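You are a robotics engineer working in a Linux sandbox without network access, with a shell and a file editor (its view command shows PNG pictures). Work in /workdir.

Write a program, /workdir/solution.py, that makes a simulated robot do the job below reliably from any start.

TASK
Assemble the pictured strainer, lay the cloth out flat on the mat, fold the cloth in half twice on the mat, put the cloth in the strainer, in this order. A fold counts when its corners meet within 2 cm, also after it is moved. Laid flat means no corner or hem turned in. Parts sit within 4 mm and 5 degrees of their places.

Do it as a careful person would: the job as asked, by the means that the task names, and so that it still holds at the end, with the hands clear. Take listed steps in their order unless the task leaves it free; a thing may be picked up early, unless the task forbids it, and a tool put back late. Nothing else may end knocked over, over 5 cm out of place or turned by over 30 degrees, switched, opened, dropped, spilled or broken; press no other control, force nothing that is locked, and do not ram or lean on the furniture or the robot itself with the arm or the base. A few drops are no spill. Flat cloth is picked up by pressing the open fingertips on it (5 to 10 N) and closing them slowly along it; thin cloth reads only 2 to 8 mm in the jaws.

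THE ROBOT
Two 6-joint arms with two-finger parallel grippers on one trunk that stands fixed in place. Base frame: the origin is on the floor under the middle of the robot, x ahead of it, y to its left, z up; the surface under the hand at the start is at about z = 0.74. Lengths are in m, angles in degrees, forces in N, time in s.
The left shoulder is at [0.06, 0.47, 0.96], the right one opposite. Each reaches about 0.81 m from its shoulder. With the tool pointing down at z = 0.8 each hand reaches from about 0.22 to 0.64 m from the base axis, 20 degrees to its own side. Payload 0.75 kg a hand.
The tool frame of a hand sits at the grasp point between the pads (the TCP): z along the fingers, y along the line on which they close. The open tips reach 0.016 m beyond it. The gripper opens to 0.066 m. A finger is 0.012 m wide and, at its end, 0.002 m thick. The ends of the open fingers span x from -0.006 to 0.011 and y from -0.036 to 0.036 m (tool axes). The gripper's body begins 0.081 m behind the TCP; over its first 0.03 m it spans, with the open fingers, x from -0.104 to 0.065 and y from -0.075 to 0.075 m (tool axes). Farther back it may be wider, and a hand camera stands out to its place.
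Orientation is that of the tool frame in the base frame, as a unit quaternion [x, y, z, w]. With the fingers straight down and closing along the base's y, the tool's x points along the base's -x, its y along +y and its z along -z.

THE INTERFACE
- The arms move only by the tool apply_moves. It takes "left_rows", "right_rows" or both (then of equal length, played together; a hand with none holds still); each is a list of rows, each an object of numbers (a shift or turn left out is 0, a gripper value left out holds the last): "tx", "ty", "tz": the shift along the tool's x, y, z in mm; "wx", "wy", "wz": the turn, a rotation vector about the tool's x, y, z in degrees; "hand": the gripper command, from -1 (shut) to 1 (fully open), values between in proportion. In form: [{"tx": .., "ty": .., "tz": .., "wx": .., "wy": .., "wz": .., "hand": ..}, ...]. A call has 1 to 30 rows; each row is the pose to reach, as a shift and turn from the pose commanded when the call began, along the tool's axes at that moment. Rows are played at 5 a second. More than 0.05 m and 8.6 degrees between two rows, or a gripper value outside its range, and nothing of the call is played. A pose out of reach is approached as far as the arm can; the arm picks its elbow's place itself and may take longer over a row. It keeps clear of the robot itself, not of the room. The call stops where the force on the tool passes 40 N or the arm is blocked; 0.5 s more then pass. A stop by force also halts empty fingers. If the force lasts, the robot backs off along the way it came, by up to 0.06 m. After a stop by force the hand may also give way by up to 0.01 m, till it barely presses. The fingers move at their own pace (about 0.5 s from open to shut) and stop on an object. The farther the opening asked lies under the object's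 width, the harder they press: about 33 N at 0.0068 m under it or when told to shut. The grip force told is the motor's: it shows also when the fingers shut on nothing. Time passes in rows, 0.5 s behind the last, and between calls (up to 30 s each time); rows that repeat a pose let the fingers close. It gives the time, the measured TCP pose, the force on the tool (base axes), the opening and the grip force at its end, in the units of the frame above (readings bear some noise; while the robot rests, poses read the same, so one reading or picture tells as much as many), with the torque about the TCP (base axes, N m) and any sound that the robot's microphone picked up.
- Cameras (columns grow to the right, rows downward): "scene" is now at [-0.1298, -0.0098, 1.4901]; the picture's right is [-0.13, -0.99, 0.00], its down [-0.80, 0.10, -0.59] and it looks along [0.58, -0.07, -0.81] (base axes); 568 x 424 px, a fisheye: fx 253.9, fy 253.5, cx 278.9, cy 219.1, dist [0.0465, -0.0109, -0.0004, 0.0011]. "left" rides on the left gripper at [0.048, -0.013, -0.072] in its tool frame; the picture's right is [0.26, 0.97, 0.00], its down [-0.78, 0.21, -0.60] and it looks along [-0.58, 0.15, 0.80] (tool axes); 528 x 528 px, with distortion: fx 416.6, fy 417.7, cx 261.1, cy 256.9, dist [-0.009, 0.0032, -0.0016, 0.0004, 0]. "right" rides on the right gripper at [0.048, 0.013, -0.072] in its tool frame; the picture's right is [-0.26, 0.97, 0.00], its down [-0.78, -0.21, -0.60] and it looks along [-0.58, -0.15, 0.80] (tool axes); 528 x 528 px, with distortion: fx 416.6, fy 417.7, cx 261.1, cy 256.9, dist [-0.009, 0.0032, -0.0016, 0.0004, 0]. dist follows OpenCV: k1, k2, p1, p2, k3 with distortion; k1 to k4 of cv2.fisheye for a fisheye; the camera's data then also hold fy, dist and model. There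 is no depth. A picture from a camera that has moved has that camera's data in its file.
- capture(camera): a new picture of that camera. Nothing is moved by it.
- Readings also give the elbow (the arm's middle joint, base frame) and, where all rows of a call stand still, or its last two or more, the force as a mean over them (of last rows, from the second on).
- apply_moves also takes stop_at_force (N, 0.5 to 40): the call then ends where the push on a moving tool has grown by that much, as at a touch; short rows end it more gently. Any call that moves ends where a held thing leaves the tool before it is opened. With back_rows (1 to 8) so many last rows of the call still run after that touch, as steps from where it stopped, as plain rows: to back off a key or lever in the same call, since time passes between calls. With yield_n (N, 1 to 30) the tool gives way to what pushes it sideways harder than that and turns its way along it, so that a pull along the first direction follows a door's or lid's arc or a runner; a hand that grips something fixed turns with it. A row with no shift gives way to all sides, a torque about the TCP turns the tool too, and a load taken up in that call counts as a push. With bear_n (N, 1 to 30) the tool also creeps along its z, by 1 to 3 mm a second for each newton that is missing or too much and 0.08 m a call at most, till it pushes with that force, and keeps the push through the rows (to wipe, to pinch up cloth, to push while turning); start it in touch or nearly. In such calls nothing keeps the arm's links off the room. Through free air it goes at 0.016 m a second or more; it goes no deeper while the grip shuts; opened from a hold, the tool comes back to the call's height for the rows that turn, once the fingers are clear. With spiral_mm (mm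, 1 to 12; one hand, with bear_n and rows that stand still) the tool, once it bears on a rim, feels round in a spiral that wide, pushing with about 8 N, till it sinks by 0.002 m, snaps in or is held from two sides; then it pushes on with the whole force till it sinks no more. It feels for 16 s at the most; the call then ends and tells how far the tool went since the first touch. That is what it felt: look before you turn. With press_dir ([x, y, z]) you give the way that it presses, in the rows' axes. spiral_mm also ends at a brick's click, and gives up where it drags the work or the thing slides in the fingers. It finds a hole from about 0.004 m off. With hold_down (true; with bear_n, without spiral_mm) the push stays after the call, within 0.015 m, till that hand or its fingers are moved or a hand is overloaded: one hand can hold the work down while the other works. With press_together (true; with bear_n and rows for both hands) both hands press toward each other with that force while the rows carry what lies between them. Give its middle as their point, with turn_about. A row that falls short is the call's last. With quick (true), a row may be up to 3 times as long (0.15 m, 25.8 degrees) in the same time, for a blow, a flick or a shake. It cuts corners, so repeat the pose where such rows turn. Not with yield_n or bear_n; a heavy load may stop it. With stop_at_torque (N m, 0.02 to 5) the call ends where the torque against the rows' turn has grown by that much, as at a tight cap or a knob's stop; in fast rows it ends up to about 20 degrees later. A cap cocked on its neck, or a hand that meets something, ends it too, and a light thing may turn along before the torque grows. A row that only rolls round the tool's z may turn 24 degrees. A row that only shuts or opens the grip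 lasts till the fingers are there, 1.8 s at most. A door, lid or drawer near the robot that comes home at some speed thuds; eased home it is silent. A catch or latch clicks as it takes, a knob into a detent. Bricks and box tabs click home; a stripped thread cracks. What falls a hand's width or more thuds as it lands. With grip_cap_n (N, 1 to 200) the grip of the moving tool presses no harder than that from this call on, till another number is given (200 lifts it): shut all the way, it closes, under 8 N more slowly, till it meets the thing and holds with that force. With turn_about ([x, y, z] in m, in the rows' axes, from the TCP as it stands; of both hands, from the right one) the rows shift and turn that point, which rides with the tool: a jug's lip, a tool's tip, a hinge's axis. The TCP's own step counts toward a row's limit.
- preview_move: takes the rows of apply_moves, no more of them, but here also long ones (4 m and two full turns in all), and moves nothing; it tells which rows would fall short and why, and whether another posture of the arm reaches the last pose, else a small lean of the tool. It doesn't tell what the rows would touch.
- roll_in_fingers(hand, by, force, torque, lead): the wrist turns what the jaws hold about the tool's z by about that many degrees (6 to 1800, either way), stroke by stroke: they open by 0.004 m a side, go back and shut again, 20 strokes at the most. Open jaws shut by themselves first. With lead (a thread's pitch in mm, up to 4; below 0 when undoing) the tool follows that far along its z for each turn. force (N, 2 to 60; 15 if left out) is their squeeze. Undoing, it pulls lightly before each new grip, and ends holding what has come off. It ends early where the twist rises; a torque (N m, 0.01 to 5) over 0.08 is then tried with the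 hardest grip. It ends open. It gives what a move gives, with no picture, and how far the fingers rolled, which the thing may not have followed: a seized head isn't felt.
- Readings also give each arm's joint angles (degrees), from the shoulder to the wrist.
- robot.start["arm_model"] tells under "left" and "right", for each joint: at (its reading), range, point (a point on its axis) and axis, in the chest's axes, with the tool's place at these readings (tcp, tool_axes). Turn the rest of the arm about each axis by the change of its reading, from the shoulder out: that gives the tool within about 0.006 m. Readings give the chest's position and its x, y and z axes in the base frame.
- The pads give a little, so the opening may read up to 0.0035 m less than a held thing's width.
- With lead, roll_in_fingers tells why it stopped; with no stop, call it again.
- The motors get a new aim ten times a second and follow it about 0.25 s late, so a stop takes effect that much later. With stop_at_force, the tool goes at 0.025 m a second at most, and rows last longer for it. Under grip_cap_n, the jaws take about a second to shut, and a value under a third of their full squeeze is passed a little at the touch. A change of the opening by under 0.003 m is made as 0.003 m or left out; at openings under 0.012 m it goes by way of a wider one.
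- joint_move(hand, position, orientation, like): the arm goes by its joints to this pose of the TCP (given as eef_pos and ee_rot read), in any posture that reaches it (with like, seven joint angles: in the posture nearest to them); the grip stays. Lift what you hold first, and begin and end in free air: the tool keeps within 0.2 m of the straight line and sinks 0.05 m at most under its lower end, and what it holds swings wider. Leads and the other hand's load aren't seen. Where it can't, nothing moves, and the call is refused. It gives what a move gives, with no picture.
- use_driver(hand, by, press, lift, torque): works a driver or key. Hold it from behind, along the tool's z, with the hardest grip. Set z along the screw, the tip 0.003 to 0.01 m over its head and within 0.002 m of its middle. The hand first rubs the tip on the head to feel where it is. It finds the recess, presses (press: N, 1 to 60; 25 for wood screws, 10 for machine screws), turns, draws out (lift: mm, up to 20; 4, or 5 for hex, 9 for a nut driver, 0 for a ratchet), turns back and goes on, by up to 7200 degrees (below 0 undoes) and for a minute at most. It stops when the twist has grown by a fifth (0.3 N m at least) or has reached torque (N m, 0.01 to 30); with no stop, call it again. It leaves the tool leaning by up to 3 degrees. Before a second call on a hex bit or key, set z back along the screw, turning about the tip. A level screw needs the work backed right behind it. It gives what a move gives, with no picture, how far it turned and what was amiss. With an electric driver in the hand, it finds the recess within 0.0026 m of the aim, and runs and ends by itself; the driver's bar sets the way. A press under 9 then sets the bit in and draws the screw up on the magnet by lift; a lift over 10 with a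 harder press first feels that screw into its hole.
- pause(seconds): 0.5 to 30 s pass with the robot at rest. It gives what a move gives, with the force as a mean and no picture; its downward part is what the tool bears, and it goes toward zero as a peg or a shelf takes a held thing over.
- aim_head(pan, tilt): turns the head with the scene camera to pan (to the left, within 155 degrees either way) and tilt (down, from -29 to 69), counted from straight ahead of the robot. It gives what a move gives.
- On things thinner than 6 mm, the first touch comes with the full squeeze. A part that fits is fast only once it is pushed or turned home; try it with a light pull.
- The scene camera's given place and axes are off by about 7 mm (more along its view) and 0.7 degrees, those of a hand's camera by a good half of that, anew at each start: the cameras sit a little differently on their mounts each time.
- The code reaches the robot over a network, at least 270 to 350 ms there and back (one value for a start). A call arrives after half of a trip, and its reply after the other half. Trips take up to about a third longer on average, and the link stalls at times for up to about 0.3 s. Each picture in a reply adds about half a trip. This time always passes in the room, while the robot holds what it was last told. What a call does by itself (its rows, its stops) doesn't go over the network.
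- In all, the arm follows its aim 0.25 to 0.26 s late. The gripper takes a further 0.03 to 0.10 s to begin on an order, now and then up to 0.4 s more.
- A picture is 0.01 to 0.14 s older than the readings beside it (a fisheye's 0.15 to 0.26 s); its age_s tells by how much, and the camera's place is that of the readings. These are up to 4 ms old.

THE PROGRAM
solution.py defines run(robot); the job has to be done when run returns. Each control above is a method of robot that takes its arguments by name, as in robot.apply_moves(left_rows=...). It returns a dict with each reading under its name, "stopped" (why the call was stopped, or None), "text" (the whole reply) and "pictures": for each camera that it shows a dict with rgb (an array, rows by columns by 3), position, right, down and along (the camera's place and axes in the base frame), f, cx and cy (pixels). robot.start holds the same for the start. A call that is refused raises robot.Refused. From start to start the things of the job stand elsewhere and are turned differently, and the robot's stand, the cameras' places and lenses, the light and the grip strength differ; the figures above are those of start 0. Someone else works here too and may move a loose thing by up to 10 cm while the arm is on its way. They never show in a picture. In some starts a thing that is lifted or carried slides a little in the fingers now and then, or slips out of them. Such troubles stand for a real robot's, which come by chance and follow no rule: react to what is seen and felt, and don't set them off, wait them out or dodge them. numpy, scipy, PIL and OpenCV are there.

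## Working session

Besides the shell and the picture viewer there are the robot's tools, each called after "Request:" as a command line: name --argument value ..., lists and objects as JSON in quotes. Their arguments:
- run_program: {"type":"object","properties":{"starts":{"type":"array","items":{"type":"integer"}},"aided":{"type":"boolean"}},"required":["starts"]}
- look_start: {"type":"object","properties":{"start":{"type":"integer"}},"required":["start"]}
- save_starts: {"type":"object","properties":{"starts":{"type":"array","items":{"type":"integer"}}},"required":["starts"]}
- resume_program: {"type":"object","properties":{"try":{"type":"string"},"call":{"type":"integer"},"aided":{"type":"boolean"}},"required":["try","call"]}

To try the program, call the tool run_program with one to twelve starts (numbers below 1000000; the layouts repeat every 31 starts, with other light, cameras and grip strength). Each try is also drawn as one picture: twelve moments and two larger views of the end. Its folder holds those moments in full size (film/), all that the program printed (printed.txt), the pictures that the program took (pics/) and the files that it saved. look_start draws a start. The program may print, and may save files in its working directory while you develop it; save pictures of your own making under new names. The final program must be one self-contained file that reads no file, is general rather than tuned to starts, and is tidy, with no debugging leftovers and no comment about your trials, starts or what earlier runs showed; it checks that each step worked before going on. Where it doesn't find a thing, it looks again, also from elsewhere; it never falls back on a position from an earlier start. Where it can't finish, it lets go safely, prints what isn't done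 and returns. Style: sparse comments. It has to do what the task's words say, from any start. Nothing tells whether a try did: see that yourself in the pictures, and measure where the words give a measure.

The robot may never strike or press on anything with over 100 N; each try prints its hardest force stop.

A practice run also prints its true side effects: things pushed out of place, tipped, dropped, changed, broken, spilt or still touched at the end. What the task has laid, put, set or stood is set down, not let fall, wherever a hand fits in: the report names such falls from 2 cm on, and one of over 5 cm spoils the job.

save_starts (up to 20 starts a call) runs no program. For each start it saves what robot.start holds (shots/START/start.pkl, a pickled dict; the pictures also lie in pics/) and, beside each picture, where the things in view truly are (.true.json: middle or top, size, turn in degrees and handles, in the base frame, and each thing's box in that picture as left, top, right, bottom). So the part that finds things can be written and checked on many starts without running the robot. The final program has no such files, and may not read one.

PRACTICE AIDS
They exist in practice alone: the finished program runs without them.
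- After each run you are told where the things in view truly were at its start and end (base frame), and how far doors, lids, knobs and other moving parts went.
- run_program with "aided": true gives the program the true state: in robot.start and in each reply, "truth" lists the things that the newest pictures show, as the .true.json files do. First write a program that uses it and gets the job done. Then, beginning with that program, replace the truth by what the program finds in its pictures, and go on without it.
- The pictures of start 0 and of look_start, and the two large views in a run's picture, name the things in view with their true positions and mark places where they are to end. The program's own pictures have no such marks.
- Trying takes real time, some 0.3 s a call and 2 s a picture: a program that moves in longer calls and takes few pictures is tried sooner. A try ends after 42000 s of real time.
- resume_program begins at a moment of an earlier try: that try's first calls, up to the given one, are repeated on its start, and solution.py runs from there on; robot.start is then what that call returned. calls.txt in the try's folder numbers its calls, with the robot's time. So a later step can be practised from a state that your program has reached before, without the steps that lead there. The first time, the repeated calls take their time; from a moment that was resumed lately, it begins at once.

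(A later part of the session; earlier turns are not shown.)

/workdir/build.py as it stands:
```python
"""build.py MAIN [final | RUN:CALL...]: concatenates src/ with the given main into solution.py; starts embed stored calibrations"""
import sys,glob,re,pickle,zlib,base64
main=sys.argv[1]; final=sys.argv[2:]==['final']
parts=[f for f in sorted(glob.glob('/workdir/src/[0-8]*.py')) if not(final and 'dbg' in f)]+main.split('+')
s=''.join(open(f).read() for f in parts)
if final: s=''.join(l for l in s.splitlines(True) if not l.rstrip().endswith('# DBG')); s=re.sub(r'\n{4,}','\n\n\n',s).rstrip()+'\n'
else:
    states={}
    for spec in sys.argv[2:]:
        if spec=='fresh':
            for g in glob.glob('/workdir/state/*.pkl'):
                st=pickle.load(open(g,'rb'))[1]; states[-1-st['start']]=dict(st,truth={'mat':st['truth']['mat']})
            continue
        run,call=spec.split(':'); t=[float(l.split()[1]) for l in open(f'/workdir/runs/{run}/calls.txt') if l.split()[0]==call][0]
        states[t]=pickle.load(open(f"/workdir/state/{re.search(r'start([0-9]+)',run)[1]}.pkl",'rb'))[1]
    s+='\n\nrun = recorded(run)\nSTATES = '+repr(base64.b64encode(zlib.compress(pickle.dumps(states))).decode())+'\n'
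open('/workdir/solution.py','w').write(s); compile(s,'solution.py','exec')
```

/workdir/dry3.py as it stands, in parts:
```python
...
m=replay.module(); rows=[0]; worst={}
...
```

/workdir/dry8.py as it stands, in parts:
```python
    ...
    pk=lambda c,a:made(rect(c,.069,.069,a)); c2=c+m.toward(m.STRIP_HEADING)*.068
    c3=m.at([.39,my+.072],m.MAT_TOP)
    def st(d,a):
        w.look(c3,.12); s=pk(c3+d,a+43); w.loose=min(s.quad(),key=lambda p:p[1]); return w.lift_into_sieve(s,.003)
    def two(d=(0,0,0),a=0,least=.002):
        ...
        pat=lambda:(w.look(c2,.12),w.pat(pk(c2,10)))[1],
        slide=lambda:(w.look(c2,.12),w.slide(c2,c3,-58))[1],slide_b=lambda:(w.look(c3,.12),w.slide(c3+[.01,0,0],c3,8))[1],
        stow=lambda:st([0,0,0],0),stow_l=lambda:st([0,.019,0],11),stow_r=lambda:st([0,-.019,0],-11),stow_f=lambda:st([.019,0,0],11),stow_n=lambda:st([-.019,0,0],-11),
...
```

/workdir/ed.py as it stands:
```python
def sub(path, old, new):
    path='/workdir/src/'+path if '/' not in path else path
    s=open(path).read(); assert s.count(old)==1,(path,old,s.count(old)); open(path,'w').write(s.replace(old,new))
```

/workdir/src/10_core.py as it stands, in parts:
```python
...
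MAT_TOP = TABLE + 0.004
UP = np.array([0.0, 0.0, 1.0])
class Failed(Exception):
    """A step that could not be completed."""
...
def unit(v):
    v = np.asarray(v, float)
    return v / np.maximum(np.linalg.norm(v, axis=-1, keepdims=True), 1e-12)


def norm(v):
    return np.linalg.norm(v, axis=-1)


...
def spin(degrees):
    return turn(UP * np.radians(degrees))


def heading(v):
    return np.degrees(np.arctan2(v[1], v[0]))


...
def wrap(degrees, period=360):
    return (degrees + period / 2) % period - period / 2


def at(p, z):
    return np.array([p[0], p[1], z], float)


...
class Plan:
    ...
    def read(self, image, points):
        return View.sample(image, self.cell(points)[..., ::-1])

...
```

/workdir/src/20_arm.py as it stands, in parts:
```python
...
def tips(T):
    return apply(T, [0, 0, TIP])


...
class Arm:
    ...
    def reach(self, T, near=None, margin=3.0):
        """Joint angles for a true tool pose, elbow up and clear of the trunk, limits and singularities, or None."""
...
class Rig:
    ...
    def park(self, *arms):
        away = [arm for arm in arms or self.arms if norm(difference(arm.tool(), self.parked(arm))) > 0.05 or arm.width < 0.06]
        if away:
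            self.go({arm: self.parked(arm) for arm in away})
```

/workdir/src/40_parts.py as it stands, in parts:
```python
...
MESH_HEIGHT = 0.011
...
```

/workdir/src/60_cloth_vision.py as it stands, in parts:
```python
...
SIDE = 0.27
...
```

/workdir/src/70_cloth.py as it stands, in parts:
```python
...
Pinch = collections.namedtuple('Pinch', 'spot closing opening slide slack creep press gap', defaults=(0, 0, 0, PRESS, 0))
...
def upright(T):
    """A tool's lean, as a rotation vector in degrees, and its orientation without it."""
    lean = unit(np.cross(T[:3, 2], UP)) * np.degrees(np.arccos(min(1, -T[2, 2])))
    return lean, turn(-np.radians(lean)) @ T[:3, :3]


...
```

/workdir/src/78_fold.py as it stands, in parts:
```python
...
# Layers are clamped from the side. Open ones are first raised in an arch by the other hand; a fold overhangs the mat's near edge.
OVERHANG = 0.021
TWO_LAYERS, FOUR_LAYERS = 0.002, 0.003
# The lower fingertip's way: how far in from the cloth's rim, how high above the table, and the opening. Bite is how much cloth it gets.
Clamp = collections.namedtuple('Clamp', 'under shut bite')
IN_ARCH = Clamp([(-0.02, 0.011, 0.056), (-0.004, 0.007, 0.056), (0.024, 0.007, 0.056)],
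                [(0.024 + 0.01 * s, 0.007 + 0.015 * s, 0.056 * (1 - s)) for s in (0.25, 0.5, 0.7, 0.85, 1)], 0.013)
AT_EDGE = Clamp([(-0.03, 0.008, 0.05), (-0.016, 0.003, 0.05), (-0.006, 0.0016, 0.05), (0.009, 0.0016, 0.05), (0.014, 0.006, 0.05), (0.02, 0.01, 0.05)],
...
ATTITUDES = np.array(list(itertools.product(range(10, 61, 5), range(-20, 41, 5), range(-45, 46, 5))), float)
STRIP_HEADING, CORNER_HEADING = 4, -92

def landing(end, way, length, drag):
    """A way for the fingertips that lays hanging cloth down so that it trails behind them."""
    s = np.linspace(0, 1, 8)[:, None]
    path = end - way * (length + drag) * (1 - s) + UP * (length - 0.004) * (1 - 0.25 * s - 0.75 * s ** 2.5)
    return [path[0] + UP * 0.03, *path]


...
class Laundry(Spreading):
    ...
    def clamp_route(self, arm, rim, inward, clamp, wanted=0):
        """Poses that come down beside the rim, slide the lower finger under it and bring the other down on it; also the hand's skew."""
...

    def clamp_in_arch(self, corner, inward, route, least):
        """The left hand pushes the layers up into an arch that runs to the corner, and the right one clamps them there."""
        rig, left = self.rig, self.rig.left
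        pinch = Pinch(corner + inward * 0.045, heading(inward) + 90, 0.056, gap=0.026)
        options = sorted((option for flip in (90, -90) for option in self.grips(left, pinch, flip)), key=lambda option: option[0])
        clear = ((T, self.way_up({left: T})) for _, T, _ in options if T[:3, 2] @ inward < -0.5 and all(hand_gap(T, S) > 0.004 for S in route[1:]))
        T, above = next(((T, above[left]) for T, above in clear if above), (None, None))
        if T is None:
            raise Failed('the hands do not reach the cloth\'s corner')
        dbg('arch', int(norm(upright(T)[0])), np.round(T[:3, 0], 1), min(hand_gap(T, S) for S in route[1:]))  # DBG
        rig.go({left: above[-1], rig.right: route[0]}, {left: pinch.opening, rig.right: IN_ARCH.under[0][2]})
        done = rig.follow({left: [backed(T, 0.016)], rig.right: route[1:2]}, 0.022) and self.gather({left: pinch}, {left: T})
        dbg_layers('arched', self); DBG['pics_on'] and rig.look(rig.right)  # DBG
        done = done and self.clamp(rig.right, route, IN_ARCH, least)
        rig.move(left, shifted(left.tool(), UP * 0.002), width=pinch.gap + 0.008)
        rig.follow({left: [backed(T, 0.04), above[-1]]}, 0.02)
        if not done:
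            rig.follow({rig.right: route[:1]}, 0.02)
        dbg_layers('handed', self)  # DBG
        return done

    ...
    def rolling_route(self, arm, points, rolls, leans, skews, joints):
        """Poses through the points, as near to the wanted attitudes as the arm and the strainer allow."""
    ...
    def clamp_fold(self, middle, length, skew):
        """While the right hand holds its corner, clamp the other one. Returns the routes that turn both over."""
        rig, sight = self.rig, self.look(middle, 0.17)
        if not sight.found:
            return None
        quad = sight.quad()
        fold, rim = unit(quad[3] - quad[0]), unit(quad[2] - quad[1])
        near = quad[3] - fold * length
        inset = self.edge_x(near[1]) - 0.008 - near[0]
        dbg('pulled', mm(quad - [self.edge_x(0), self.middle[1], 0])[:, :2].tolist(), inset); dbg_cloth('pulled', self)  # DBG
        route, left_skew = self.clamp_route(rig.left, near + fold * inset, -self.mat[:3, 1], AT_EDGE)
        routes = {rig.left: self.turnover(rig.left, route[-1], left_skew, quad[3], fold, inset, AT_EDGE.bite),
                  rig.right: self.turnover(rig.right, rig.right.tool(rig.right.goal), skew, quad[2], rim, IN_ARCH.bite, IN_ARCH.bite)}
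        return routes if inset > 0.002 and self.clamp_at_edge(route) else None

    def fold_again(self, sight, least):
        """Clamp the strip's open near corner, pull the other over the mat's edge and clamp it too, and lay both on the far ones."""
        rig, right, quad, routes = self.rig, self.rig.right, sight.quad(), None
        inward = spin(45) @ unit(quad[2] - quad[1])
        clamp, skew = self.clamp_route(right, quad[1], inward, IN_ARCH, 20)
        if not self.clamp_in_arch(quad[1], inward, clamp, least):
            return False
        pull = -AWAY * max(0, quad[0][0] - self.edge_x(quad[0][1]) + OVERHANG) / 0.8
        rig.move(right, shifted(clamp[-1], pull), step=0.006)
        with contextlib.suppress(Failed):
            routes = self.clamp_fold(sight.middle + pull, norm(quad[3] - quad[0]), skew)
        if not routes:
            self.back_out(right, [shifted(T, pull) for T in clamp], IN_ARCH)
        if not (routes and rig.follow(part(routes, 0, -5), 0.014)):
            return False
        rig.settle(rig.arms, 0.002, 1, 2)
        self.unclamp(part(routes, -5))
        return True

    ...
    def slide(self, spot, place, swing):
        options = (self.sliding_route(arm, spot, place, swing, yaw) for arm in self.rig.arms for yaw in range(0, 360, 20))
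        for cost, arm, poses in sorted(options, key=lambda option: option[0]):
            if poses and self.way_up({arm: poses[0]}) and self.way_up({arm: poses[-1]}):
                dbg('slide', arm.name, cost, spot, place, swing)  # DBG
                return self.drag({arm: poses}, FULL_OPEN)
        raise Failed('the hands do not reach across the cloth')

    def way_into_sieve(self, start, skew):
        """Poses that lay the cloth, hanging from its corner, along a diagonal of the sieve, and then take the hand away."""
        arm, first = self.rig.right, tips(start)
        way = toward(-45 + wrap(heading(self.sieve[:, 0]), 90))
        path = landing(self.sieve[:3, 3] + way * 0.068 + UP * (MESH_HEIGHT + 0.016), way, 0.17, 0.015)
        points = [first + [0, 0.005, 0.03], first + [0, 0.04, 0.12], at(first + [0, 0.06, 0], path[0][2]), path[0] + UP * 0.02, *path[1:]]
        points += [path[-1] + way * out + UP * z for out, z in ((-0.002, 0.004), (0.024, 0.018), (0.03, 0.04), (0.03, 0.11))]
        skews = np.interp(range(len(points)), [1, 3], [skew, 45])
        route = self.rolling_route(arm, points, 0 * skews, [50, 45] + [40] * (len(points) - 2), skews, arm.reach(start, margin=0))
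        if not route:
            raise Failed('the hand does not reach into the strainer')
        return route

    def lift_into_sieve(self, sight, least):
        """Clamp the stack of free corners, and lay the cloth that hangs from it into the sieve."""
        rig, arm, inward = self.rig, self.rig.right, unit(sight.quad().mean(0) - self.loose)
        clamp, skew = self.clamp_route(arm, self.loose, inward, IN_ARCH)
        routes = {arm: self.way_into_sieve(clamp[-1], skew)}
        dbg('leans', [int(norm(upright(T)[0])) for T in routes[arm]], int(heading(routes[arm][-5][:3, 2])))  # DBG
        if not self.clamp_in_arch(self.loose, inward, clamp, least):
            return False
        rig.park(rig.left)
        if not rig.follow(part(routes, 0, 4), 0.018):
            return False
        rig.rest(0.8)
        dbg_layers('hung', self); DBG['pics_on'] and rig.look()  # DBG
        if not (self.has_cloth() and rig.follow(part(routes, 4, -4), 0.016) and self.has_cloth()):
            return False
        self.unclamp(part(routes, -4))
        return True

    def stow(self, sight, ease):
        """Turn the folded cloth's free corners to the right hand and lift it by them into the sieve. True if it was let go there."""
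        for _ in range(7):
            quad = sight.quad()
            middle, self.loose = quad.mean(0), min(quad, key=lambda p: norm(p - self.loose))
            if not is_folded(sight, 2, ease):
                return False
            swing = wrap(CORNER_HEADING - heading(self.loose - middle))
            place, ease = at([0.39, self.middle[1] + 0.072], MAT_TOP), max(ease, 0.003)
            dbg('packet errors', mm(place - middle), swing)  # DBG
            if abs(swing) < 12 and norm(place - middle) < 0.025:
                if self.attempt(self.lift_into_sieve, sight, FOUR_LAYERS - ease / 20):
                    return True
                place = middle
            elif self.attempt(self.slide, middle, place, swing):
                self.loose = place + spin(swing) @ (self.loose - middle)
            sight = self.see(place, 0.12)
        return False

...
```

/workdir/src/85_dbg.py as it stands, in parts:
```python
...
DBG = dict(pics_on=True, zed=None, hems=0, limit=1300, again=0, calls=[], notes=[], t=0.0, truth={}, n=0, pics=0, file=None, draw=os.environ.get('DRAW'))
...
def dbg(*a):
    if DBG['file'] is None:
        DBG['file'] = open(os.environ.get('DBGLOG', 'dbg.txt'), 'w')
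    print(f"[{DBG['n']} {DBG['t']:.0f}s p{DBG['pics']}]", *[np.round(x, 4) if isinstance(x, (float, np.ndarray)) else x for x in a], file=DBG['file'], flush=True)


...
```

```bash
cd /workdir && cp -r src src_v043 && python3 - <<'EOF'
from ed import sub
f='78_fold.py'
sub(f,'OVERHANG = 0.021\n','OVERHANG, CREST = 0.021, 0.036\n')
sub(f,'STRIP_HEADING, CORNER_HEADING = 4, -92','STRIP_HEADING, CORNER_HEADING = 4, -42')
sub(f,'''IN_ARCH = Clamp([(-0.02, 0.011, 0.056), (-0.004, 0.007, 0.056), (0.024, 0.007, 0.056)],
                [(0.024 + 0.01 * s, 0.007 + 0.015 * s, 0.056 * (1 - s)) for s in (0.25, 0.5, 0.7, 0.85, 1)], 0.013)''','''IN_ARCH = Clamp([(-0.022, 0.011, 0.056), (-0.008, 0.007, 0.056), (0.019, 0.007, 0.056)],
                [(0.019 + 0.008 * s, 0.007 + 0.011 * s, 0.056 * (1 - s)) for s in (0.25, 0.5, 0.7, 0.85, 1)], 0.018)''')
sub(f,'''    def clamp_in_arch(self, corner, inward, route, least):
        """The left hand pushes the layers up into an arch that runs to the corner, and the right one clamps them there."""''','''    def clamp_in_arch(self, rim, inward, route, least):
        """The left hand pushes the layers up into an arch that opens at the rim, and the right one clamps them there."""''')
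sub(f,'Pinch(corner + inward * 0.045, heading(inward) + 90, 0.056, gap=0.026)','Pinch(rim + inward * 0.045, heading(inward) + 90, 0.056, gap=0.03)')
sub(f,'''        inward = spin(45) @ unit(quad[2] - quad[1])
        clamp, skew = self.clamp_route(right, quad[1], inward, IN_ARCH, 20)
        if not self.clamp_in_arch(quad[1], inward, clamp, least):''','''        along = unit(quad[2] - quad[1])
        rim, inward = quad[1] + along * CREST, spin(90) @ along
        clamp, skew = self.clamp_route(right, rim, inward, IN_ARCH, 10)
        if not self.clamp_in_arch(rim, inward, clamp, least):''')
sub(f,'quad[2], rim, IN_ARCH.bite, IN_ARCH.bite)','quad[2], rim, CREST, IN_ARCH.bite)')
s=open('src/'+f).read()
a=s.index('    def way_into_sieve('); b=s.index('        rig.park(rig.left)')
s=s[:a]+'''    def way_into_sieve(self, start, skew):
        """Poses that lay the cloth, hanging from near its far right corner, into the sieve, and then take the hand away."""
        arm, first, bite = self.rig.right, tips(start), IN_ARCH.bite
        held = spin(wrap(heading(self.sieve[:, 0]), 90)) @ [SIDE / 4 - CREST, bite - SIDE / 4, 0]
        path = landing(self.sieve[:3, 3] + held + UP * (MESH_HEIGHT + 0.018), unit(held), 0.157, 0.015)
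        points = [first + [0, 0.005, 0.03], first + [-0.02, 0.03, 0.12], at(first + [-0.03, 0.045, 0], path[0][2]), path[0] + UP * 0.02, *path[1:]]
        points += [path[-1] + (0, y, z) for y, z in ((0.002, 0.004), (-bite - 0.004, 0.016), (-bite - 0.01, 0.04), (-bite - 0.01, 0.11))]
        route = self.rolling_route(arm, points, [0] * len(points), [50, 45] + [40] * (len(points) - 2), [skew] * len(points), arm.reach(start, margin=0))
        if not route:
            raise Failed('the hand does not reach into the strainer')
        return route

    def lift_into_sieve(self, sight, least):
        """Clamp the stack of free corners, and lay the cloth that hangs from it into the sieve."""
        rig, arm, quad = self.rig, self.rig.right, sight.quad()
        along = unit(quad[1] - quad[2])
        rim, inward = quad[2] + along * CREST, spin(-90) @ along
        clamp, skew = self.clamp_route(arm, rim, inward, IN_ARCH)
        routes = {arm: self.way_into_sieve(clamp[-1], skew)}
        dbg('leans', [int(norm(upright(T)[0])) for T in routes[arm]], int(heading(routes[arm][-5][:3, 2])))  # DBG
        if not self.clamp_in_arch(rim, inward, clamp, least):
            return False
'''+s[b:]
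s=s.replace('at([0.39, self.middle[1] + 0.072], MAT_TOP)','at([0.39, self.strip_y], MAT_TOP)')
open('src/'+f,'w').write(s)
s=open('dry8.py').read()
s=s.replace("c3=m.at([.39,my+.072],m.MAT_TOP)","c3=m.at([.39,w.strip_y],m.MAT_TOP)").replace("s=pk(c3+d,a+43)","s=pk(c3+d,a+3)").replace("w.slide(c2,c3,-58)","w.slide(c2,c3,-3)")
open('dry8.py','w').write(s)
EOF
python3 build.py src/90_main.py && python3 dry8.py two stow 2>&1 | cut -c1-110 | grep -v True; python3 build.py exp/a2.py 037_start4:384 037_start7:393 037_start15:341 037_start0:423 037_start13:530
```

```text
-0.05 two_back False rows 93 cpu 0.5 {'jump': 0.207, 'gap': 0.017}
0 two_back False rows 92 cpu 0.5 {'jump': 0.251, 'gap': 0.016}
0.05 two_back False rows 89 cpu 0.5 {'jump': 0.285, 'gap': 0.012}
0.1 two_back False rows 90 cpu 0.5 {'jump': 0.304, 'gap': 0.014}
```

```bash
cd /workdir && ls && wc -l src/*.py && cat exp/a2.py && cat src/78_fold.py
```

```text
an1.py
an10.py
an11.py
an12.py
an13.py
an14.py
an15.py
an16.py
an17.py
an18.py
an19.py
an2.py
an20.py
an21.py
an22.py
an23.py
an24.py
an25.py
an26.py
an27.py
an28.py
an29.py
an3.py
an30.py
an31.py
an32.py
an4.py
an40.py
an41.py
an42.py
an43.py
an44.py
an45.py
an46.py
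an47.py
an48.py
an49.py
an5.py
an50.py
an51.py
an52.py
an53.py
an54.py
an55.py
an56.py
an57.py
an6.py
an7.py
an8.py
an9.py
ba.py
build.py
calls.py
cv1.py
draw
dry.py
dry10.py
dry11.py
dry12.py
dry2.py
dry3.py
dry4.py
dry5.py
dry6.py
dry7.py
dry8.py
dry9.py
ds.py
ds2.py
ed.py
exp
fit1.py
fit2.py
geo.py
held
kin.py
lg.sh
lint.py
mkset.py
mont.py
pics
pp.py
pq.py
pv.py
replay.py
rr.sh
runs
set
shots
show_truth.py
snap.py
solution.py
sp.py
src
src_v008
src_v009
src_v018
src_v019
src_v020
src_v022
src_v023
src_v024
src_v025
src_v026
src_v033
src_v034
src_v036
src_v037
src_v039
src_v041
src_v043
start0
state
sumr.py
sv.py
t1.py
t10.py
t11.py
t2.py
t3.py
t4.py
t5.py
t6.py
t7.py
t8.py
t9.py
t_rails.py
v
x_base.py
zc.py
   212 src/10_core.py
   143 src/15_shapes.py
   378 src/20_arm.py
   138 src/30_calibration.py
   161 src/40_parts.py
   452 src/50_assembly.py
   181 src/60_cloth_vision.py
   355 src/70_cloth.py
   285 src/75_spread.py
   378 src/78_fold.py
   260 src/85_dbg.py
    39 src/90_main.py
  2982 total


def run(robot):
    rig, mat, sieve = restore(robot)
    work = Laundry(rig, mat, sieve)
    DBG['limit'] = DBG['t'] + 600
    c = true_corners(mat)
    order = np.argsort(c[:, 0])
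    DBG['zed'] = [sorted(pair, key=lambda i: c[i, 2]) for pair in (order[:2], order[2:])]
    work.fold_once = lambda *a: True
    work.fold_once.__name__ = 'nothing'
    sight = work.fold_twice(None, 0.003)
    if sight and is_folded(sight, 2, 0.02):
        work.attempt(work.find_strainer)
        work.stow(sight, 0.006) and work.lies_in_sieve()


# ---------------------------------------------------------------- folding and stowing the cloth

HALF_SIDE, PLEAT = 0.138, 0.015
# Layers are clamped from the side. Open ones are first raised in an arch by the other hand; a fold overhangs the mat's near edge.
OVERHANG, CREST = 0.021, 0.036
TWO_LAYERS, FOUR_LAYERS = 0.002, 0.003
# The lower fingertip's way: how far in from the cloth's rim, how high above the table, and the opening. Bite is how much cloth it gets.
Clamp = collections.namedtuple('Clamp', 'under shut bite')
IN_ARCH = Clamp([(-0.022, 0.011, 0.056), (-0.008, 0.007, 0.056), (0.019, 0.007, 0.056)],
                [(0.019 + 0.008 * s, 0.007 + 0.011 * s, 0.056 * (1 - s)) for s in (0.25, 0.5, 0.7, 0.85, 1)], 0.018)
AT_EDGE = Clamp([(-0.03, 0.008, 0.05), (-0.016, 0.003, 0.05), (-0.006, 0.0016, 0.05), (0.009, 0.0016, 0.05), (0.014, 0.006, 0.05), (0.02, 0.01, 0.05)],
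                [(0.02, 0.01 + 0.003 * s, 0.05 * (1 - s)) for s in (0.25, 0.5, 0.7, 0.85, 1)], 0.004)
# Lean, pitch and skew of a hand that reaches in from its side.
ATTITUDES = np.array(list(itertools.product(range(10, 61, 5), range(-20, 41, 5), range(-45, 46, 5))), float)
STRIP_HEADING, CORNER_HEADING = 4, -42


def landing(end, way, length, drag):
    """A way for the fingertips that lays hanging cloth down so that it trails behind them."""
    s = np.linspace(0, 1, 8)[:, None]
    path = end - way * (length + drag) * (1 - s) + UP * (length - 0.004) * (1 - 0.25 * s - 0.75 * s ** 2.5)
    return [path[0] + UP * 0.03, *path]


def sideways(arm, point, roll, lean, pitch, skew):
    """The pose of a hand that reaches in from its side, with the fingers above each other, rolled over away from the robot."""
    R = spin(-arm.side * skew) @ tool_down(0, lean, -90 * arm.side) @ turn(-UP * arm.side * np.radians(roll)) @ turn([0, np.radians(pitch), 0])
    return pose(point - R[:, 2] * TIP, R)


def is_folded(sight, times, ease):
    """Whether the footprint is that of the cloth folded once or twice with its edges together, give or take ease."""
    if not sight.found:
        return False
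    _, sides, stray = sight.rectangle(0.5)
    dbg('folded?', times, sight.area, np.round(sides * 1000), stray)  # DBG
    short, long = np.sort(sides).reshape(2, 2)
    if times == 1:
        return np.abs(short - 0.1375).max() < 0.0095 + ease and np.abs(long - 0.277).max() < 0.016 + ease and stray < 0.0155 + ease
    return np.abs(sides - 0.1405).max() < 0.0125 + ease and stray < 0.0135 + ease


class Laundry(Spreading):
    def __init__(self, rig, mat, sieve):
        super().__init__(rig, mat, sieve)
        # The strip lies as far from the strainer as the right hand reaches.
        y = self.middle[1]
        self.strip_y = y + max(-0.03 - 0.22 * y, -0.05) + (spin(STRIP_HEADING) @ [SIDE / 2, SIDE / 4, 0])[1]
        # Where the free corners of the folded cloth were left.
        self.loose = None
        self.last_seen = None

    def see(self, place, radius):
        self.last_seen = self.find(place, radius)
        dbg_layers('seen', self)  # DBG
        return self.last_seen

    def find_strainer(self):
        rig, known = self.rig, self.sieve
        for lean in (-18, 0):
            views = rig.look_at(rig.right, known[:3, 3] + UP * 0.036, 0, lean, 0.38, -0.2)
            seen = find_sieve(views, known[:3, 3], known[2, 3]) if views else None
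            if seen is not None:
                dbg('strainer', mm(difference(seen, known)))  # DBG
                self.note_strainer(pose(seen[:3, 3], spin(wrap(heading(seen[:, 0]) - heading(known[:, 0]), 90)) @ known[:3, :3]))
                return True
        return False

    def edge_x(self, y):
        return apply(self.mat, [-MAT_HALF, y - self.middle[1], 0])[0]

    # ------------------------------------------------------------ clamping

    def clamp_route(self, arm, rim, inward, clamp, wanted=0):
        """Poses that come down beside the rim, slide the lower finger under it and bring the other down on it; also the hand's skew."""
        for lean, skew in sorted(itertools.product((55, 50, 45, 40), range(0, 31, 5)), key=lambda a: abs(a[1] - wanted) - 3 * a[0]):
            across = spin(-arm.side * skew) @ [0, -arm.side * np.cos(np.radians(lean)), np.sin(np.radians(lean))]
            poses = [sideways(arm, at(rim, TABLE + z) + inward * depth + across * (width / 2 + 0.002), 0, lean, 0, skew)
                     for depth, z, width in clamp.under + clamp.shut]
            poses.insert(0, shifted(poses[0], [0.01, 0.05 * arm.side, 0.12]))
            if all(arm.reach(T, margin=2) is not None and self.crowding(T) < 0.9 for T in poses):
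                dbg('clamp', arm.name, lean, skew, tips(poses[-1]))  # DBG
                return poses, skew
        raise Failed('the hands do not reach the cloth\'s rim')

    def squeeze(self, arm, route, marks):
        path = self.rig.lines({arm: route}, 0.05)[arm]
        return self.rig.play({arm: path}, {arm: np.interp(np.linspace(0, len(marks) - 1, len(path)), range(len(marks)), [mark[2] for mark in marks])})

    def back_out(self, arm, route, clamp):
        self.rig.holding = [other for other in self.rig.holding if other is not arm]
        self.squeeze(arm, route[-2:len(clamp.under) - 1:-1], clamp.shut[-2::-1] + clamp.under[-1:])
        self.rig.follow({arm: route[len(clamp.under) - 1:0:-1]}, 0.012)

    def clamp(self, arm, route, clamp, least):
        """Clamp the rim from the route's second pose on. A hand that reads less than all layers lets go and backs out again."""
        rig, under = self.rig, len(clamp.under) + 1
        for lift in (0, 0.001, 0.002):
            rig.settle([arm], 0.0015, 0.7, 2)
            if self.creep({arm: [shifted(T, UP * lift) for T in route[2:under]]}):
                dbg_layers('under', self); DBG['pics_on'] and rig.look(arm)  # DBG
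                self.squeeze(arm, route[under:], clamp.shut)
                dbg_layers('clamped', self); dbg_bite(self, arm); DBG['pics_on'] and rig.look(arm)  # DBG
                if not rig.stopped and arm.width > least:
                    rig.holding.append(arm)
                    return True
                self.back_out(arm, route, clamp)
                break
            rig.follow({arm: route[1:2]}, 0.012)
        dbg_layers('backed out', self)  # DBG
        return False

    def clamp_in_arch(self, rim, inward, route, least):
        """The left hand pushes the layers up into an arch that opens at the rim, and the right one clamps them there."""
        rig, left = self.rig, self.rig.left
        pinch = Pinch(rim + inward * 0.045, heading(inward) + 90, 0.056, gap=0.03)
        options = sorted((option for flip in (90, -90) for option in self.grips(left, pinch, flip)), key=lambda option: option[0])
        clear = ((T, self.way_up({left: T})) for _, T, _ in options if T[:3, 2] @ inward < -0.5 and all(hand_gap(T, S) > 0.004 for S in route[1:]))
        T, above = next(((T, above[left]) for T, above in clear if above), (None, None))
        if T is None:
            raise Failed('the hands do not reach the cloth\'s corner')
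        dbg('arch', int(norm(upright(T)[0])), np.round(T[:3, 0], 1), min(hand_gap(T, S) for S in route[1:]))  # DBG
        rig.go({left: above[-1], rig.right: route[0]}, {left: pinch.opening, rig.right: IN_ARCH.under[0][2]})
        done = rig.follow({left: [backed(T, 0.016)], rig.right: route[1:2]}, 0.022) and self.gather({left: pinch}, {left: T})
        dbg_layers('arched', self); DBG['pics_on'] and rig.look(rig.right)  # DBG
        done = done and self.clamp(rig.right, route, IN_ARCH, least)
        rig.move(left, shifted(left.tool(), UP * 0.002), width=pinch.gap + 0.008)
        rig.follow({left: [backed(T, 0.04), above[-1]]}, 0.02)
        if not done:
            rig.follow({rig.right: route[:1]}, 0.02)
        dbg_layers('handed', self)  # DBG
        return done

    def clamp_at_edge(self, route):
        rig, left = self.rig, self.rig.left
        rig.go({left: route[0]}, AT_EDGE.under[0][2])
        for deeper in (0, 0.007, 0.014):
            poses = [shifted(T, -self.mat[:3, 1] * deeper) for T in route]
            if rig.follow({left: poses[1:2]}, 0.02) and self.clamp(left, poses, AT_EDGE, FIRM):
                return True
        rig.follow({left: route[:1]}, 0.02)
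        return False

    def unclamp(self, routes):
        """Open a little on the way to the first poses, draw the fingers out to the second, and rise through the rest."""
        rig = self.rig
        dbg_layers('laid', self); DBG['pics_on'] and rig.look(list(routes)[0])  # DBG
        rig.holding = []
        paths = rig.lines(part(routes, 0, 1), 0.003)
        rig.play(paths, {arm: np.linspace(0, 0.016, len(path) + 1)[1:] for arm, path in paths.items()})
        dbg_layers('opened', self)  # DBG
        rig.follow(part(routes, 1, 2), 0.008)
        dbg_layers('left', self)  # DBG
        rig.follow(part(routes, 2), 0.018)
        dbg_layers('released', self)  # DBG

    # ------------------------------------------------------------ first fold

    def fold_once(self, sight, strip):
        """Lift the cloth by a pleat in each hand, so that both halves hang, and lay it down with the fold toward the robot."""
        rig, quad = self.rig, sight.rectangle()[0]
        ends = [near + unit(far - near) * min(norm(far - near) / 2, HALF_SIDE) for near, far in (quad[[0, 3]], quad[[1, 2]])]
        along, middle = unit(ends[0] - ends[1]), np.mean(ends, 0)
        pinches = {arm: Pinch(end - along * arm.side * 0.025, heading(along) + 90, 0.04) for arm, end in zip(rig.arms, ends)}
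        path = landing(strip - AWAY * (SIDE / 4 - PLEAT) + UP * 0.009, -AWAY, HALF_SIDE - PLEAT, 0.025)
        path = [middle + UP * 0.04, *np.linspace(at(middle, path[0][2]), path[0], 4), *path[1:]]
        swings = np.clip((np.arange(len(path)) - 1) / 3, 0, 1) * wrap(90 - heading(along))
        routes = {arm: [p + spin(s) @ (pinch.spot - middle) for p, s in zip(path, swings)] for arm, pinch in pinches.items()}
        turns = dict.fromkeys(pinches, swings)
        poses = self.choose(pinches, routes, turns)[1]
        if not poses:
            raise Failed('the hands do not reach across the cloth')
        dbg_mark(self, quad)  # DBG
        if not (self.pinch(pinches, poses) and self.carry(part(routes, 0, 2), step=0.018) and self.carry(part(routes, 2, 5), part(turns, 2, 5), 0.018)):
            return False
        rig.rest(0.8)
        dbg_layers('lifted', self)  # DBG
        return self.lay(part(routes, 5), -AWAY, SWEEP)

    # ------------------------------------------------------------ second fold

    def strip_errors(self, quad):
        """How far the strip must be shifted and turned to lie along x, with the fold to the left and its near end at the mat's edge."""
        middle = quad.mean(0)
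        lengthwise = max(quad[0] + quad[3] - quad[1] - quad[2], quad[2] + quad[3] - quad[0] - quad[1], key=norm) / 2
        swing = (STRIP_HEADING - heading(lengthwise) + 135) % 180 - 135
        return at([self.edge_x(self.strip_y) + 0.001 + norm(lengthwise) / 2, self.strip_y] - middle[:2], 0), swing

    def turn_strip(self, sight):
        quad = sight.quad()
        middle, (shift, swing) = quad.mean(0), self.strip_errors(quad)
        along = toward(STRIP_HEADING - swing)
        offset = along * 0.075 + spin(90) @ along * 0.025
        inside = AWAY * 0.035 * min(1, abs(swing) / 45)
        count = int(abs(swing) / 15) + 2
        middles = np.r_[np.linspace(middle, middle + shift + inside, count), [middle + shift + inside / 2, middle + shift]]
        dbg('turn strip', mm(shift), swing)  # DBG
        return self.draw({self.rig.left: middle + offset, self.rig.right: middle - offset}, middles, np.r_[np.linspace(0, swing, count), swing, swing])

    def rolling_route(self, arm, points, rolls, leans, skews, joints):
        """Poses through the points, as near to the wanted attitudes as the arm and the strainer allow."""
        poses, attitude = [], np.array([leans[0], 0, skews[0]])
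        for point, roll, lean, skew in zip(points, rolls, leans, skews):
            costs = np.abs(ATTITUDES - [lean, 0, skew]).sum(1) + ((ATTITUDES - attitude) ** 2).sum(1) / 25
            for attitude in ATTITUDES[np.argsort(costs)[:700]]:
                T = sideways(arm, point, roll, *attitude)
                q = arm.reach(T, margin=2) if self.crowding(T) < 0.7 else None
                if q is not None and q[4] > 0.3 and np.abs(q - joints).max() < 1.3:
                    break
            else:
                dbg('no side pose', arm.name, point, roll)  # DBG
                return None
            dbg('side', arm.name, point, int(roll), attitude, np.degrees(q).round()) if os.environ.get('LEGS') else None  # DBG
            poses, joints = poses + [T], q
        return poses

    def turnover(self, arm, start, skew, corner, along, inset, bite):
        """Poses that roll the clamped corner over and lay it on the far one, and then take the hand away."""
        first, last = tips(start), at(corner - along * inset + spin(-90 * arm.side) @ along * bite, MAT_TOP + 0.016)
        s = np.array([0.08, 0.18, 0.3, 0.42, 0.54, 0.66, 0.78, 0.9, 1])
        arc = first + (last - first) * s[:, None] + np.sin(np.pi * s)[:, None] * UP * 0.095
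        away = last + [(0, arm.side * y, z) for y, z in ((-0.003, 0.005), (bite + 0.008, 0.006), (bite + 0.014, 0.03), (bite + 0.014, 0.07), (bite + 0.014, 0.11))]
        for roll in (180, 165, 150):
            rolls = roll * np.r_[s + 0.08 * np.sin(2 * np.pi * s), 1, 1, 0.9, 0.8, 0.7]
            leans, skews = [60] * 7 + [55, 50, 50, 50, 45, 40, 35], skew - 2 * (skew + heading(along) * arm.side) * np.r_[s, [1] * 5]
            route = self.rolling_route(arm, np.r_[arc, away], rolls, leans, skews, arm.reach(start, margin=0))
            if route:
                dbg('turnover', arm.name, roll, int(heading(route[-6][:3, 2])), int(norm(upright(route[-6])[0])), last)  # DBG
                return route
        raise Failed('the hands do not reach across the cloth')

    def clamp_fold(self, middle, length, skew):
        """While the right hand holds its corner, clamp the other one. Returns the routes that turn both over."""
        rig, sight = self.rig, self.look(middle, 0.17)
        if not sight.found:
            return None
        quad = sight.quad()
        fold, rim = unit(quad[3] - quad[0]), unit(quad[2] - quad[1])
        near = quad[3] - fold * length
        inset = self.edge_x(near[1]) - 0.008 - near[0]
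        dbg('pulled', mm(quad - [self.edge_x(0), self.middle[1], 0])[:, :2].tolist(), inset); dbg_cloth('pulled', self)  # DBG
        route, left_skew = self.clamp_route(rig.left, near + fold * inset, -self.mat[:3, 1], AT_EDGE)
        routes = {rig.left: self.turnover(rig.left, route[-1], left_skew, quad[3], fold, inset, AT_EDGE.bite),
                  rig.right: self.turnover(rig.right, rig.right.tool(rig.right.goal), skew, quad[2], rim, CREST, IN_ARCH.bite)}
        return routes if inset > 0.002 and self.clamp_at_edge(route) else None

    def fold_again(self, sight, least):
        """Clamp the strip's open near corner, pull the other over the mat's edge and clamp it too, and lay both on the far ones."""
        rig, right, quad, routes = self.rig, self.rig.right, sight.quad(), None
        along = unit(quad[2] - quad[1])
        rim, inward = quad[1] + along * CREST, spin(90) @ along
        clamp, skew = self.clamp_route(right, rim, inward, IN_ARCH, 10)
        if not self.clamp_in_arch(rim, inward, clamp, least):
            return False
        pull = -AWAY * max(0, quad[0][0] - self.edge_x(quad[0][1]) + OVERHANG) / 0.8
        rig.move(right, shifted(clamp[-1], pull), step=0.006)
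        with contextlib.suppress(Failed):
            routes = self.clamp_fold(sight.middle + pull, norm(quad[3] - quad[0]), skew)
        if not routes:
            self.back_out(right, [shifted(T, pull) for T in clamp], IN_ARCH)
        if not (routes and rig.follow(part(routes, 0, -5), 0.014)):
            return False
        rig.settle(rig.arms, 0.002, 1, 2)
        self.unclamp(part(routes, -5))
        return True

    def pat(self, sight):
        """Press the stack of free corners down."""
        quad = sight.quad()
        outward = unit(quad[2] - quad.mean(0))
        stroke = Pinch(quad[2] - outward * 0.02, heading(outward), 0, slack=90, press=5)
        return self.smooth({min(self.rig.arms, key=lambda arm: norm(arm.shoulder - quad[2])): stroke}, 0.013)

    def fold_twice(self, sight, ease):
        """Returns the sight of the folded cloth, or None if it has to be laid flat again."""
        strip = self.place - AWAY * 0.03
        done = self.attempt(self.fold_once, sight, strip)
        sight = self.see(strip, 0.17 if done else 0.19)
        self.loose = sight.quad()[3] if done else None
        tolerance = 1
        for _ in range(7):
            if not is_folded(sight, 1, ease):
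                break
            shift, swing = self.strip_errors(sight.quad())
            dbg('strip errors', mm(shift), swing)  # DBG
            if max(abs(shift[0]) / 0.006, abs(shift[1]) / 0.012, abs(swing) / 4) < tolerance:
                done, tolerance = self.attempt(self.fold_again, sight, TWO_LAYERS - ease / 20), 0.5
                sight = self.see(sight.middle + AWAY * 0.068, 0.12) if done else self.see(sight.middle, 0.17)
            else:
                self.attempt(self.turn_strip, sight)
                sight, tolerance = self.see(sight.middle + shift, 0.17), max(tolerance, 0.75) + 0.25
            self.loose, ease = sight.quad()[2], max(ease, 0.003)
        if sight.area > 0.36:
            return None
        self.attempt(self.pat, sight)
        return self.see(sight.middle, 0.12)

    # ------------------------------------------------------------ stowing

    def sliding_route(self, arm, spot, place, swing, yaw):
        """Cost and poses that draw the open fingertips from the spot to the place, turning them by swing."""
        poses, cost, lean, joints = [], 0, 0, None
        for share in np.linspace(0, 1, 3 + int(abs(swing) / 25)):
            for lean in sorted(range(-28, 29, 4), key=lambda a: abs(a) + 0.5 * abs(a - lean)):
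                T = standing(at(spot + (place - spot) * share ** 2, MAT_TOP + 0.004), tool_down(yaw + swing * share, lean), 0)
                q = arm.reach(T, margin=3)
                if q is not None and (joints is None or np.abs(q - joints).max() < 1) and self.crowding(T) < 0.5:
                    break
            else:
                return np.inf, arm, None
            poses, cost, joints = poses + [T], cost + abs(lean), q
        return cost, arm, poses

    def slide(self, spot, place, swing):
        options = (self.sliding_route(arm, spot, place, swing, yaw) for arm in self.rig.arms for yaw in range(0, 360, 20))
        for cost, arm, poses in sorted(options, key=lambda option: option[0]):
            if poses and self.way_up({arm: poses[0]}) and self.way_up({arm: poses[-1]}):
                dbg('slide', arm.name, cost, spot, place, swing)  # DBG
                return self.drag({arm: poses}, FULL_OPEN)
        raise Failed('the hands do not reach across the cloth')

    def way_into_sieve(self, start, skew):
        """Poses that lay the cloth, hanging from near its far right corner, into the sieve, and then take the hand away."""
        arm, first, bite = self.rig.right, tips(start), IN_ARCH.bite
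        held = spin(wrap(heading(self.sieve[:, 0]), 90)) @ [SIDE / 4 - CREST, bite - SIDE / 4, 0]
        path = landing(self.sieve[:3, 3] + held + UP * (MESH_HEIGHT + 0.018), unit(held), 0.157, 0.015)
        points = [first + [0, 0.005, 0.03], first + [-0.02, 0.03, 0.12], at(first + [-0.03, 0.045, 0], path[0][2]), path[0] + UP * 0.02, *path[1:]]
        points += [path[-1] + (0, y, z) for y, z in ((0.002, 0.004), (-bite - 0.004, 0.016), (-bite - 0.01, 0.04), (-bite - 0.01, 0.11))]
        route = self.rolling_route(arm, points, [0] * len(points), [50, 45] + [40] * (len(points) - 2), [skew] * len(points), arm.reach(start, margin=0))
        if not route:
            raise Failed('the hand does not reach into the strainer')
        return route

    def lift_into_sieve(self, sight, least):
        """Clamp the stack of free corners, and lay the cloth that hangs from it into the sieve."""
        rig, arm, quad = self.rig, self.rig.right, sight.quad()
        along = unit(quad[1] - quad[2])
        rim, inward = quad[2] + along * CREST, spin(-90) @ along
        clamp, skew = self.clamp_route(arm, rim, inward, IN_ARCH)
        routes = {arm: self.way_into_sieve(clamp[-1], skew)}
        dbg('leans', [int(norm(upright(T)[0])) for T in routes[arm]], int(heading(routes[arm][-5][:3, 2])))  # DBG
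        if not self.clamp_in_arch(rim, inward, clamp, least):
            return False
        rig.park(rig.left)
        if not rig.follow(part(routes, 0, 4), 0.018):
            return False
        rig.rest(0.8)
        dbg_layers('hung', self); DBG['pics_on'] and rig.look()  # DBG
        if not (self.has_cloth() and rig.follow(part(routes, 4, -4), 0.016) and self.has_cloth()):
            return False
        self.unclamp(part(routes, -4))
        return True

    def stow(self, sight, ease):
        """Turn the folded cloth's free corners to the right hand and lift it by them into the sieve. True if it was let go there."""
        for _ in range(7):
            quad = sight.quad()
            middle, self.loose = quad.mean(0), min(quad, key=lambda p: norm(p - self.loose))
            if not is_folded(sight, 2, ease):
                return False
            swing = wrap(CORNER_HEADING - heading(self.loose - middle))
            place, ease = at([0.39, self.strip_y], MAT_TOP), max(ease, 0.003)
            dbg('packet errors', mm(place - middle), swing)  # DBG
            if abs(swing) < 12 and norm(place - middle) < 0.025:
                if self.attempt(self.lift_into_sieve, sight, FOUR_LAYERS - ease / 20):
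                    return True
                place = middle
            elif self.attempt(self.slide, middle, place, swing):
                self.loose = place + spin(swing) @ (self.loose - middle)
            sight = self.see(place, 0.12)
        return False

    def lies_in_sieve(self):
        sight = self.see(self.sieve[:3, 3], 0.12)
        dbg('in sieve', square_distance(self.sieve, sight.outline).max(), sight.area, is_folded(sight, 2, 0))  # DBG
        return square_distance(self.sieve, sight.outline).max() < 0.108 and 0.19 < sight.area < 0.34
```

Request:
resume_program --try "037_start15" --call 341 --aided true

```text
start 15: the program ran to its end; ended at 899 s after 140 calls; force stops 0; side effects: none; picture: runs/044_start15/film.png
truly, at the start (base frame, m): bearer rail middle [0.557, -0.347, 0.757], turned -93.0 degrees; bearer rail middle [0.614, -0.312, 0.757], turned -91.0 degrees; bearer rail middle [0.648, -0.32, 0.757], turned -90.0 degrees; strainer middle [0.375, 0.356, 0.758], turned -86.0 degrees; cloth middle [0.566, 0.329, 0.757], its own corners [[0.644, 0.415, 0.741], [0.633, 0.318, 0.746], [0.521, 0.264, 0.741], [0.547, 0.348, 0.784]], 30% lying open; mat top [0.453, 0.0, 0.744], turned 90.0 degrees; strain sieve top [0.375, 0.356, 0.751], turned -86.0 degrees; stoneware dish middle [0.398, -0.325, 0.765], turned -90.0 degrees
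truly, at the end (base frame, m): bearer rail middle [0.322, -0.325, 0.791], turned -90.0 degrees; bearer rail middle [0.398, -0.324, 0.791], turned -90.0 degrees; bearer rail middle [0.473, -0.324, 0.791], turned -90.0 degrees; strainer middle [0.398, -0.324, 0.809], turned -90.0 degrees; cloth middle [0.398, -0.331, 0.812], its own corners [[0.471, -0.378, 0.803], [0.476, -0.378, 0.815], [0.477, -0.391, 0.812], [0.328, -0.272, 0.808]], 25% lying open; mat top [0.453, 0.0, 0.744], turned 90.0 degrees; strain sieve top [0.398, -0.324, 0.802], turned -90.0 degrees
```

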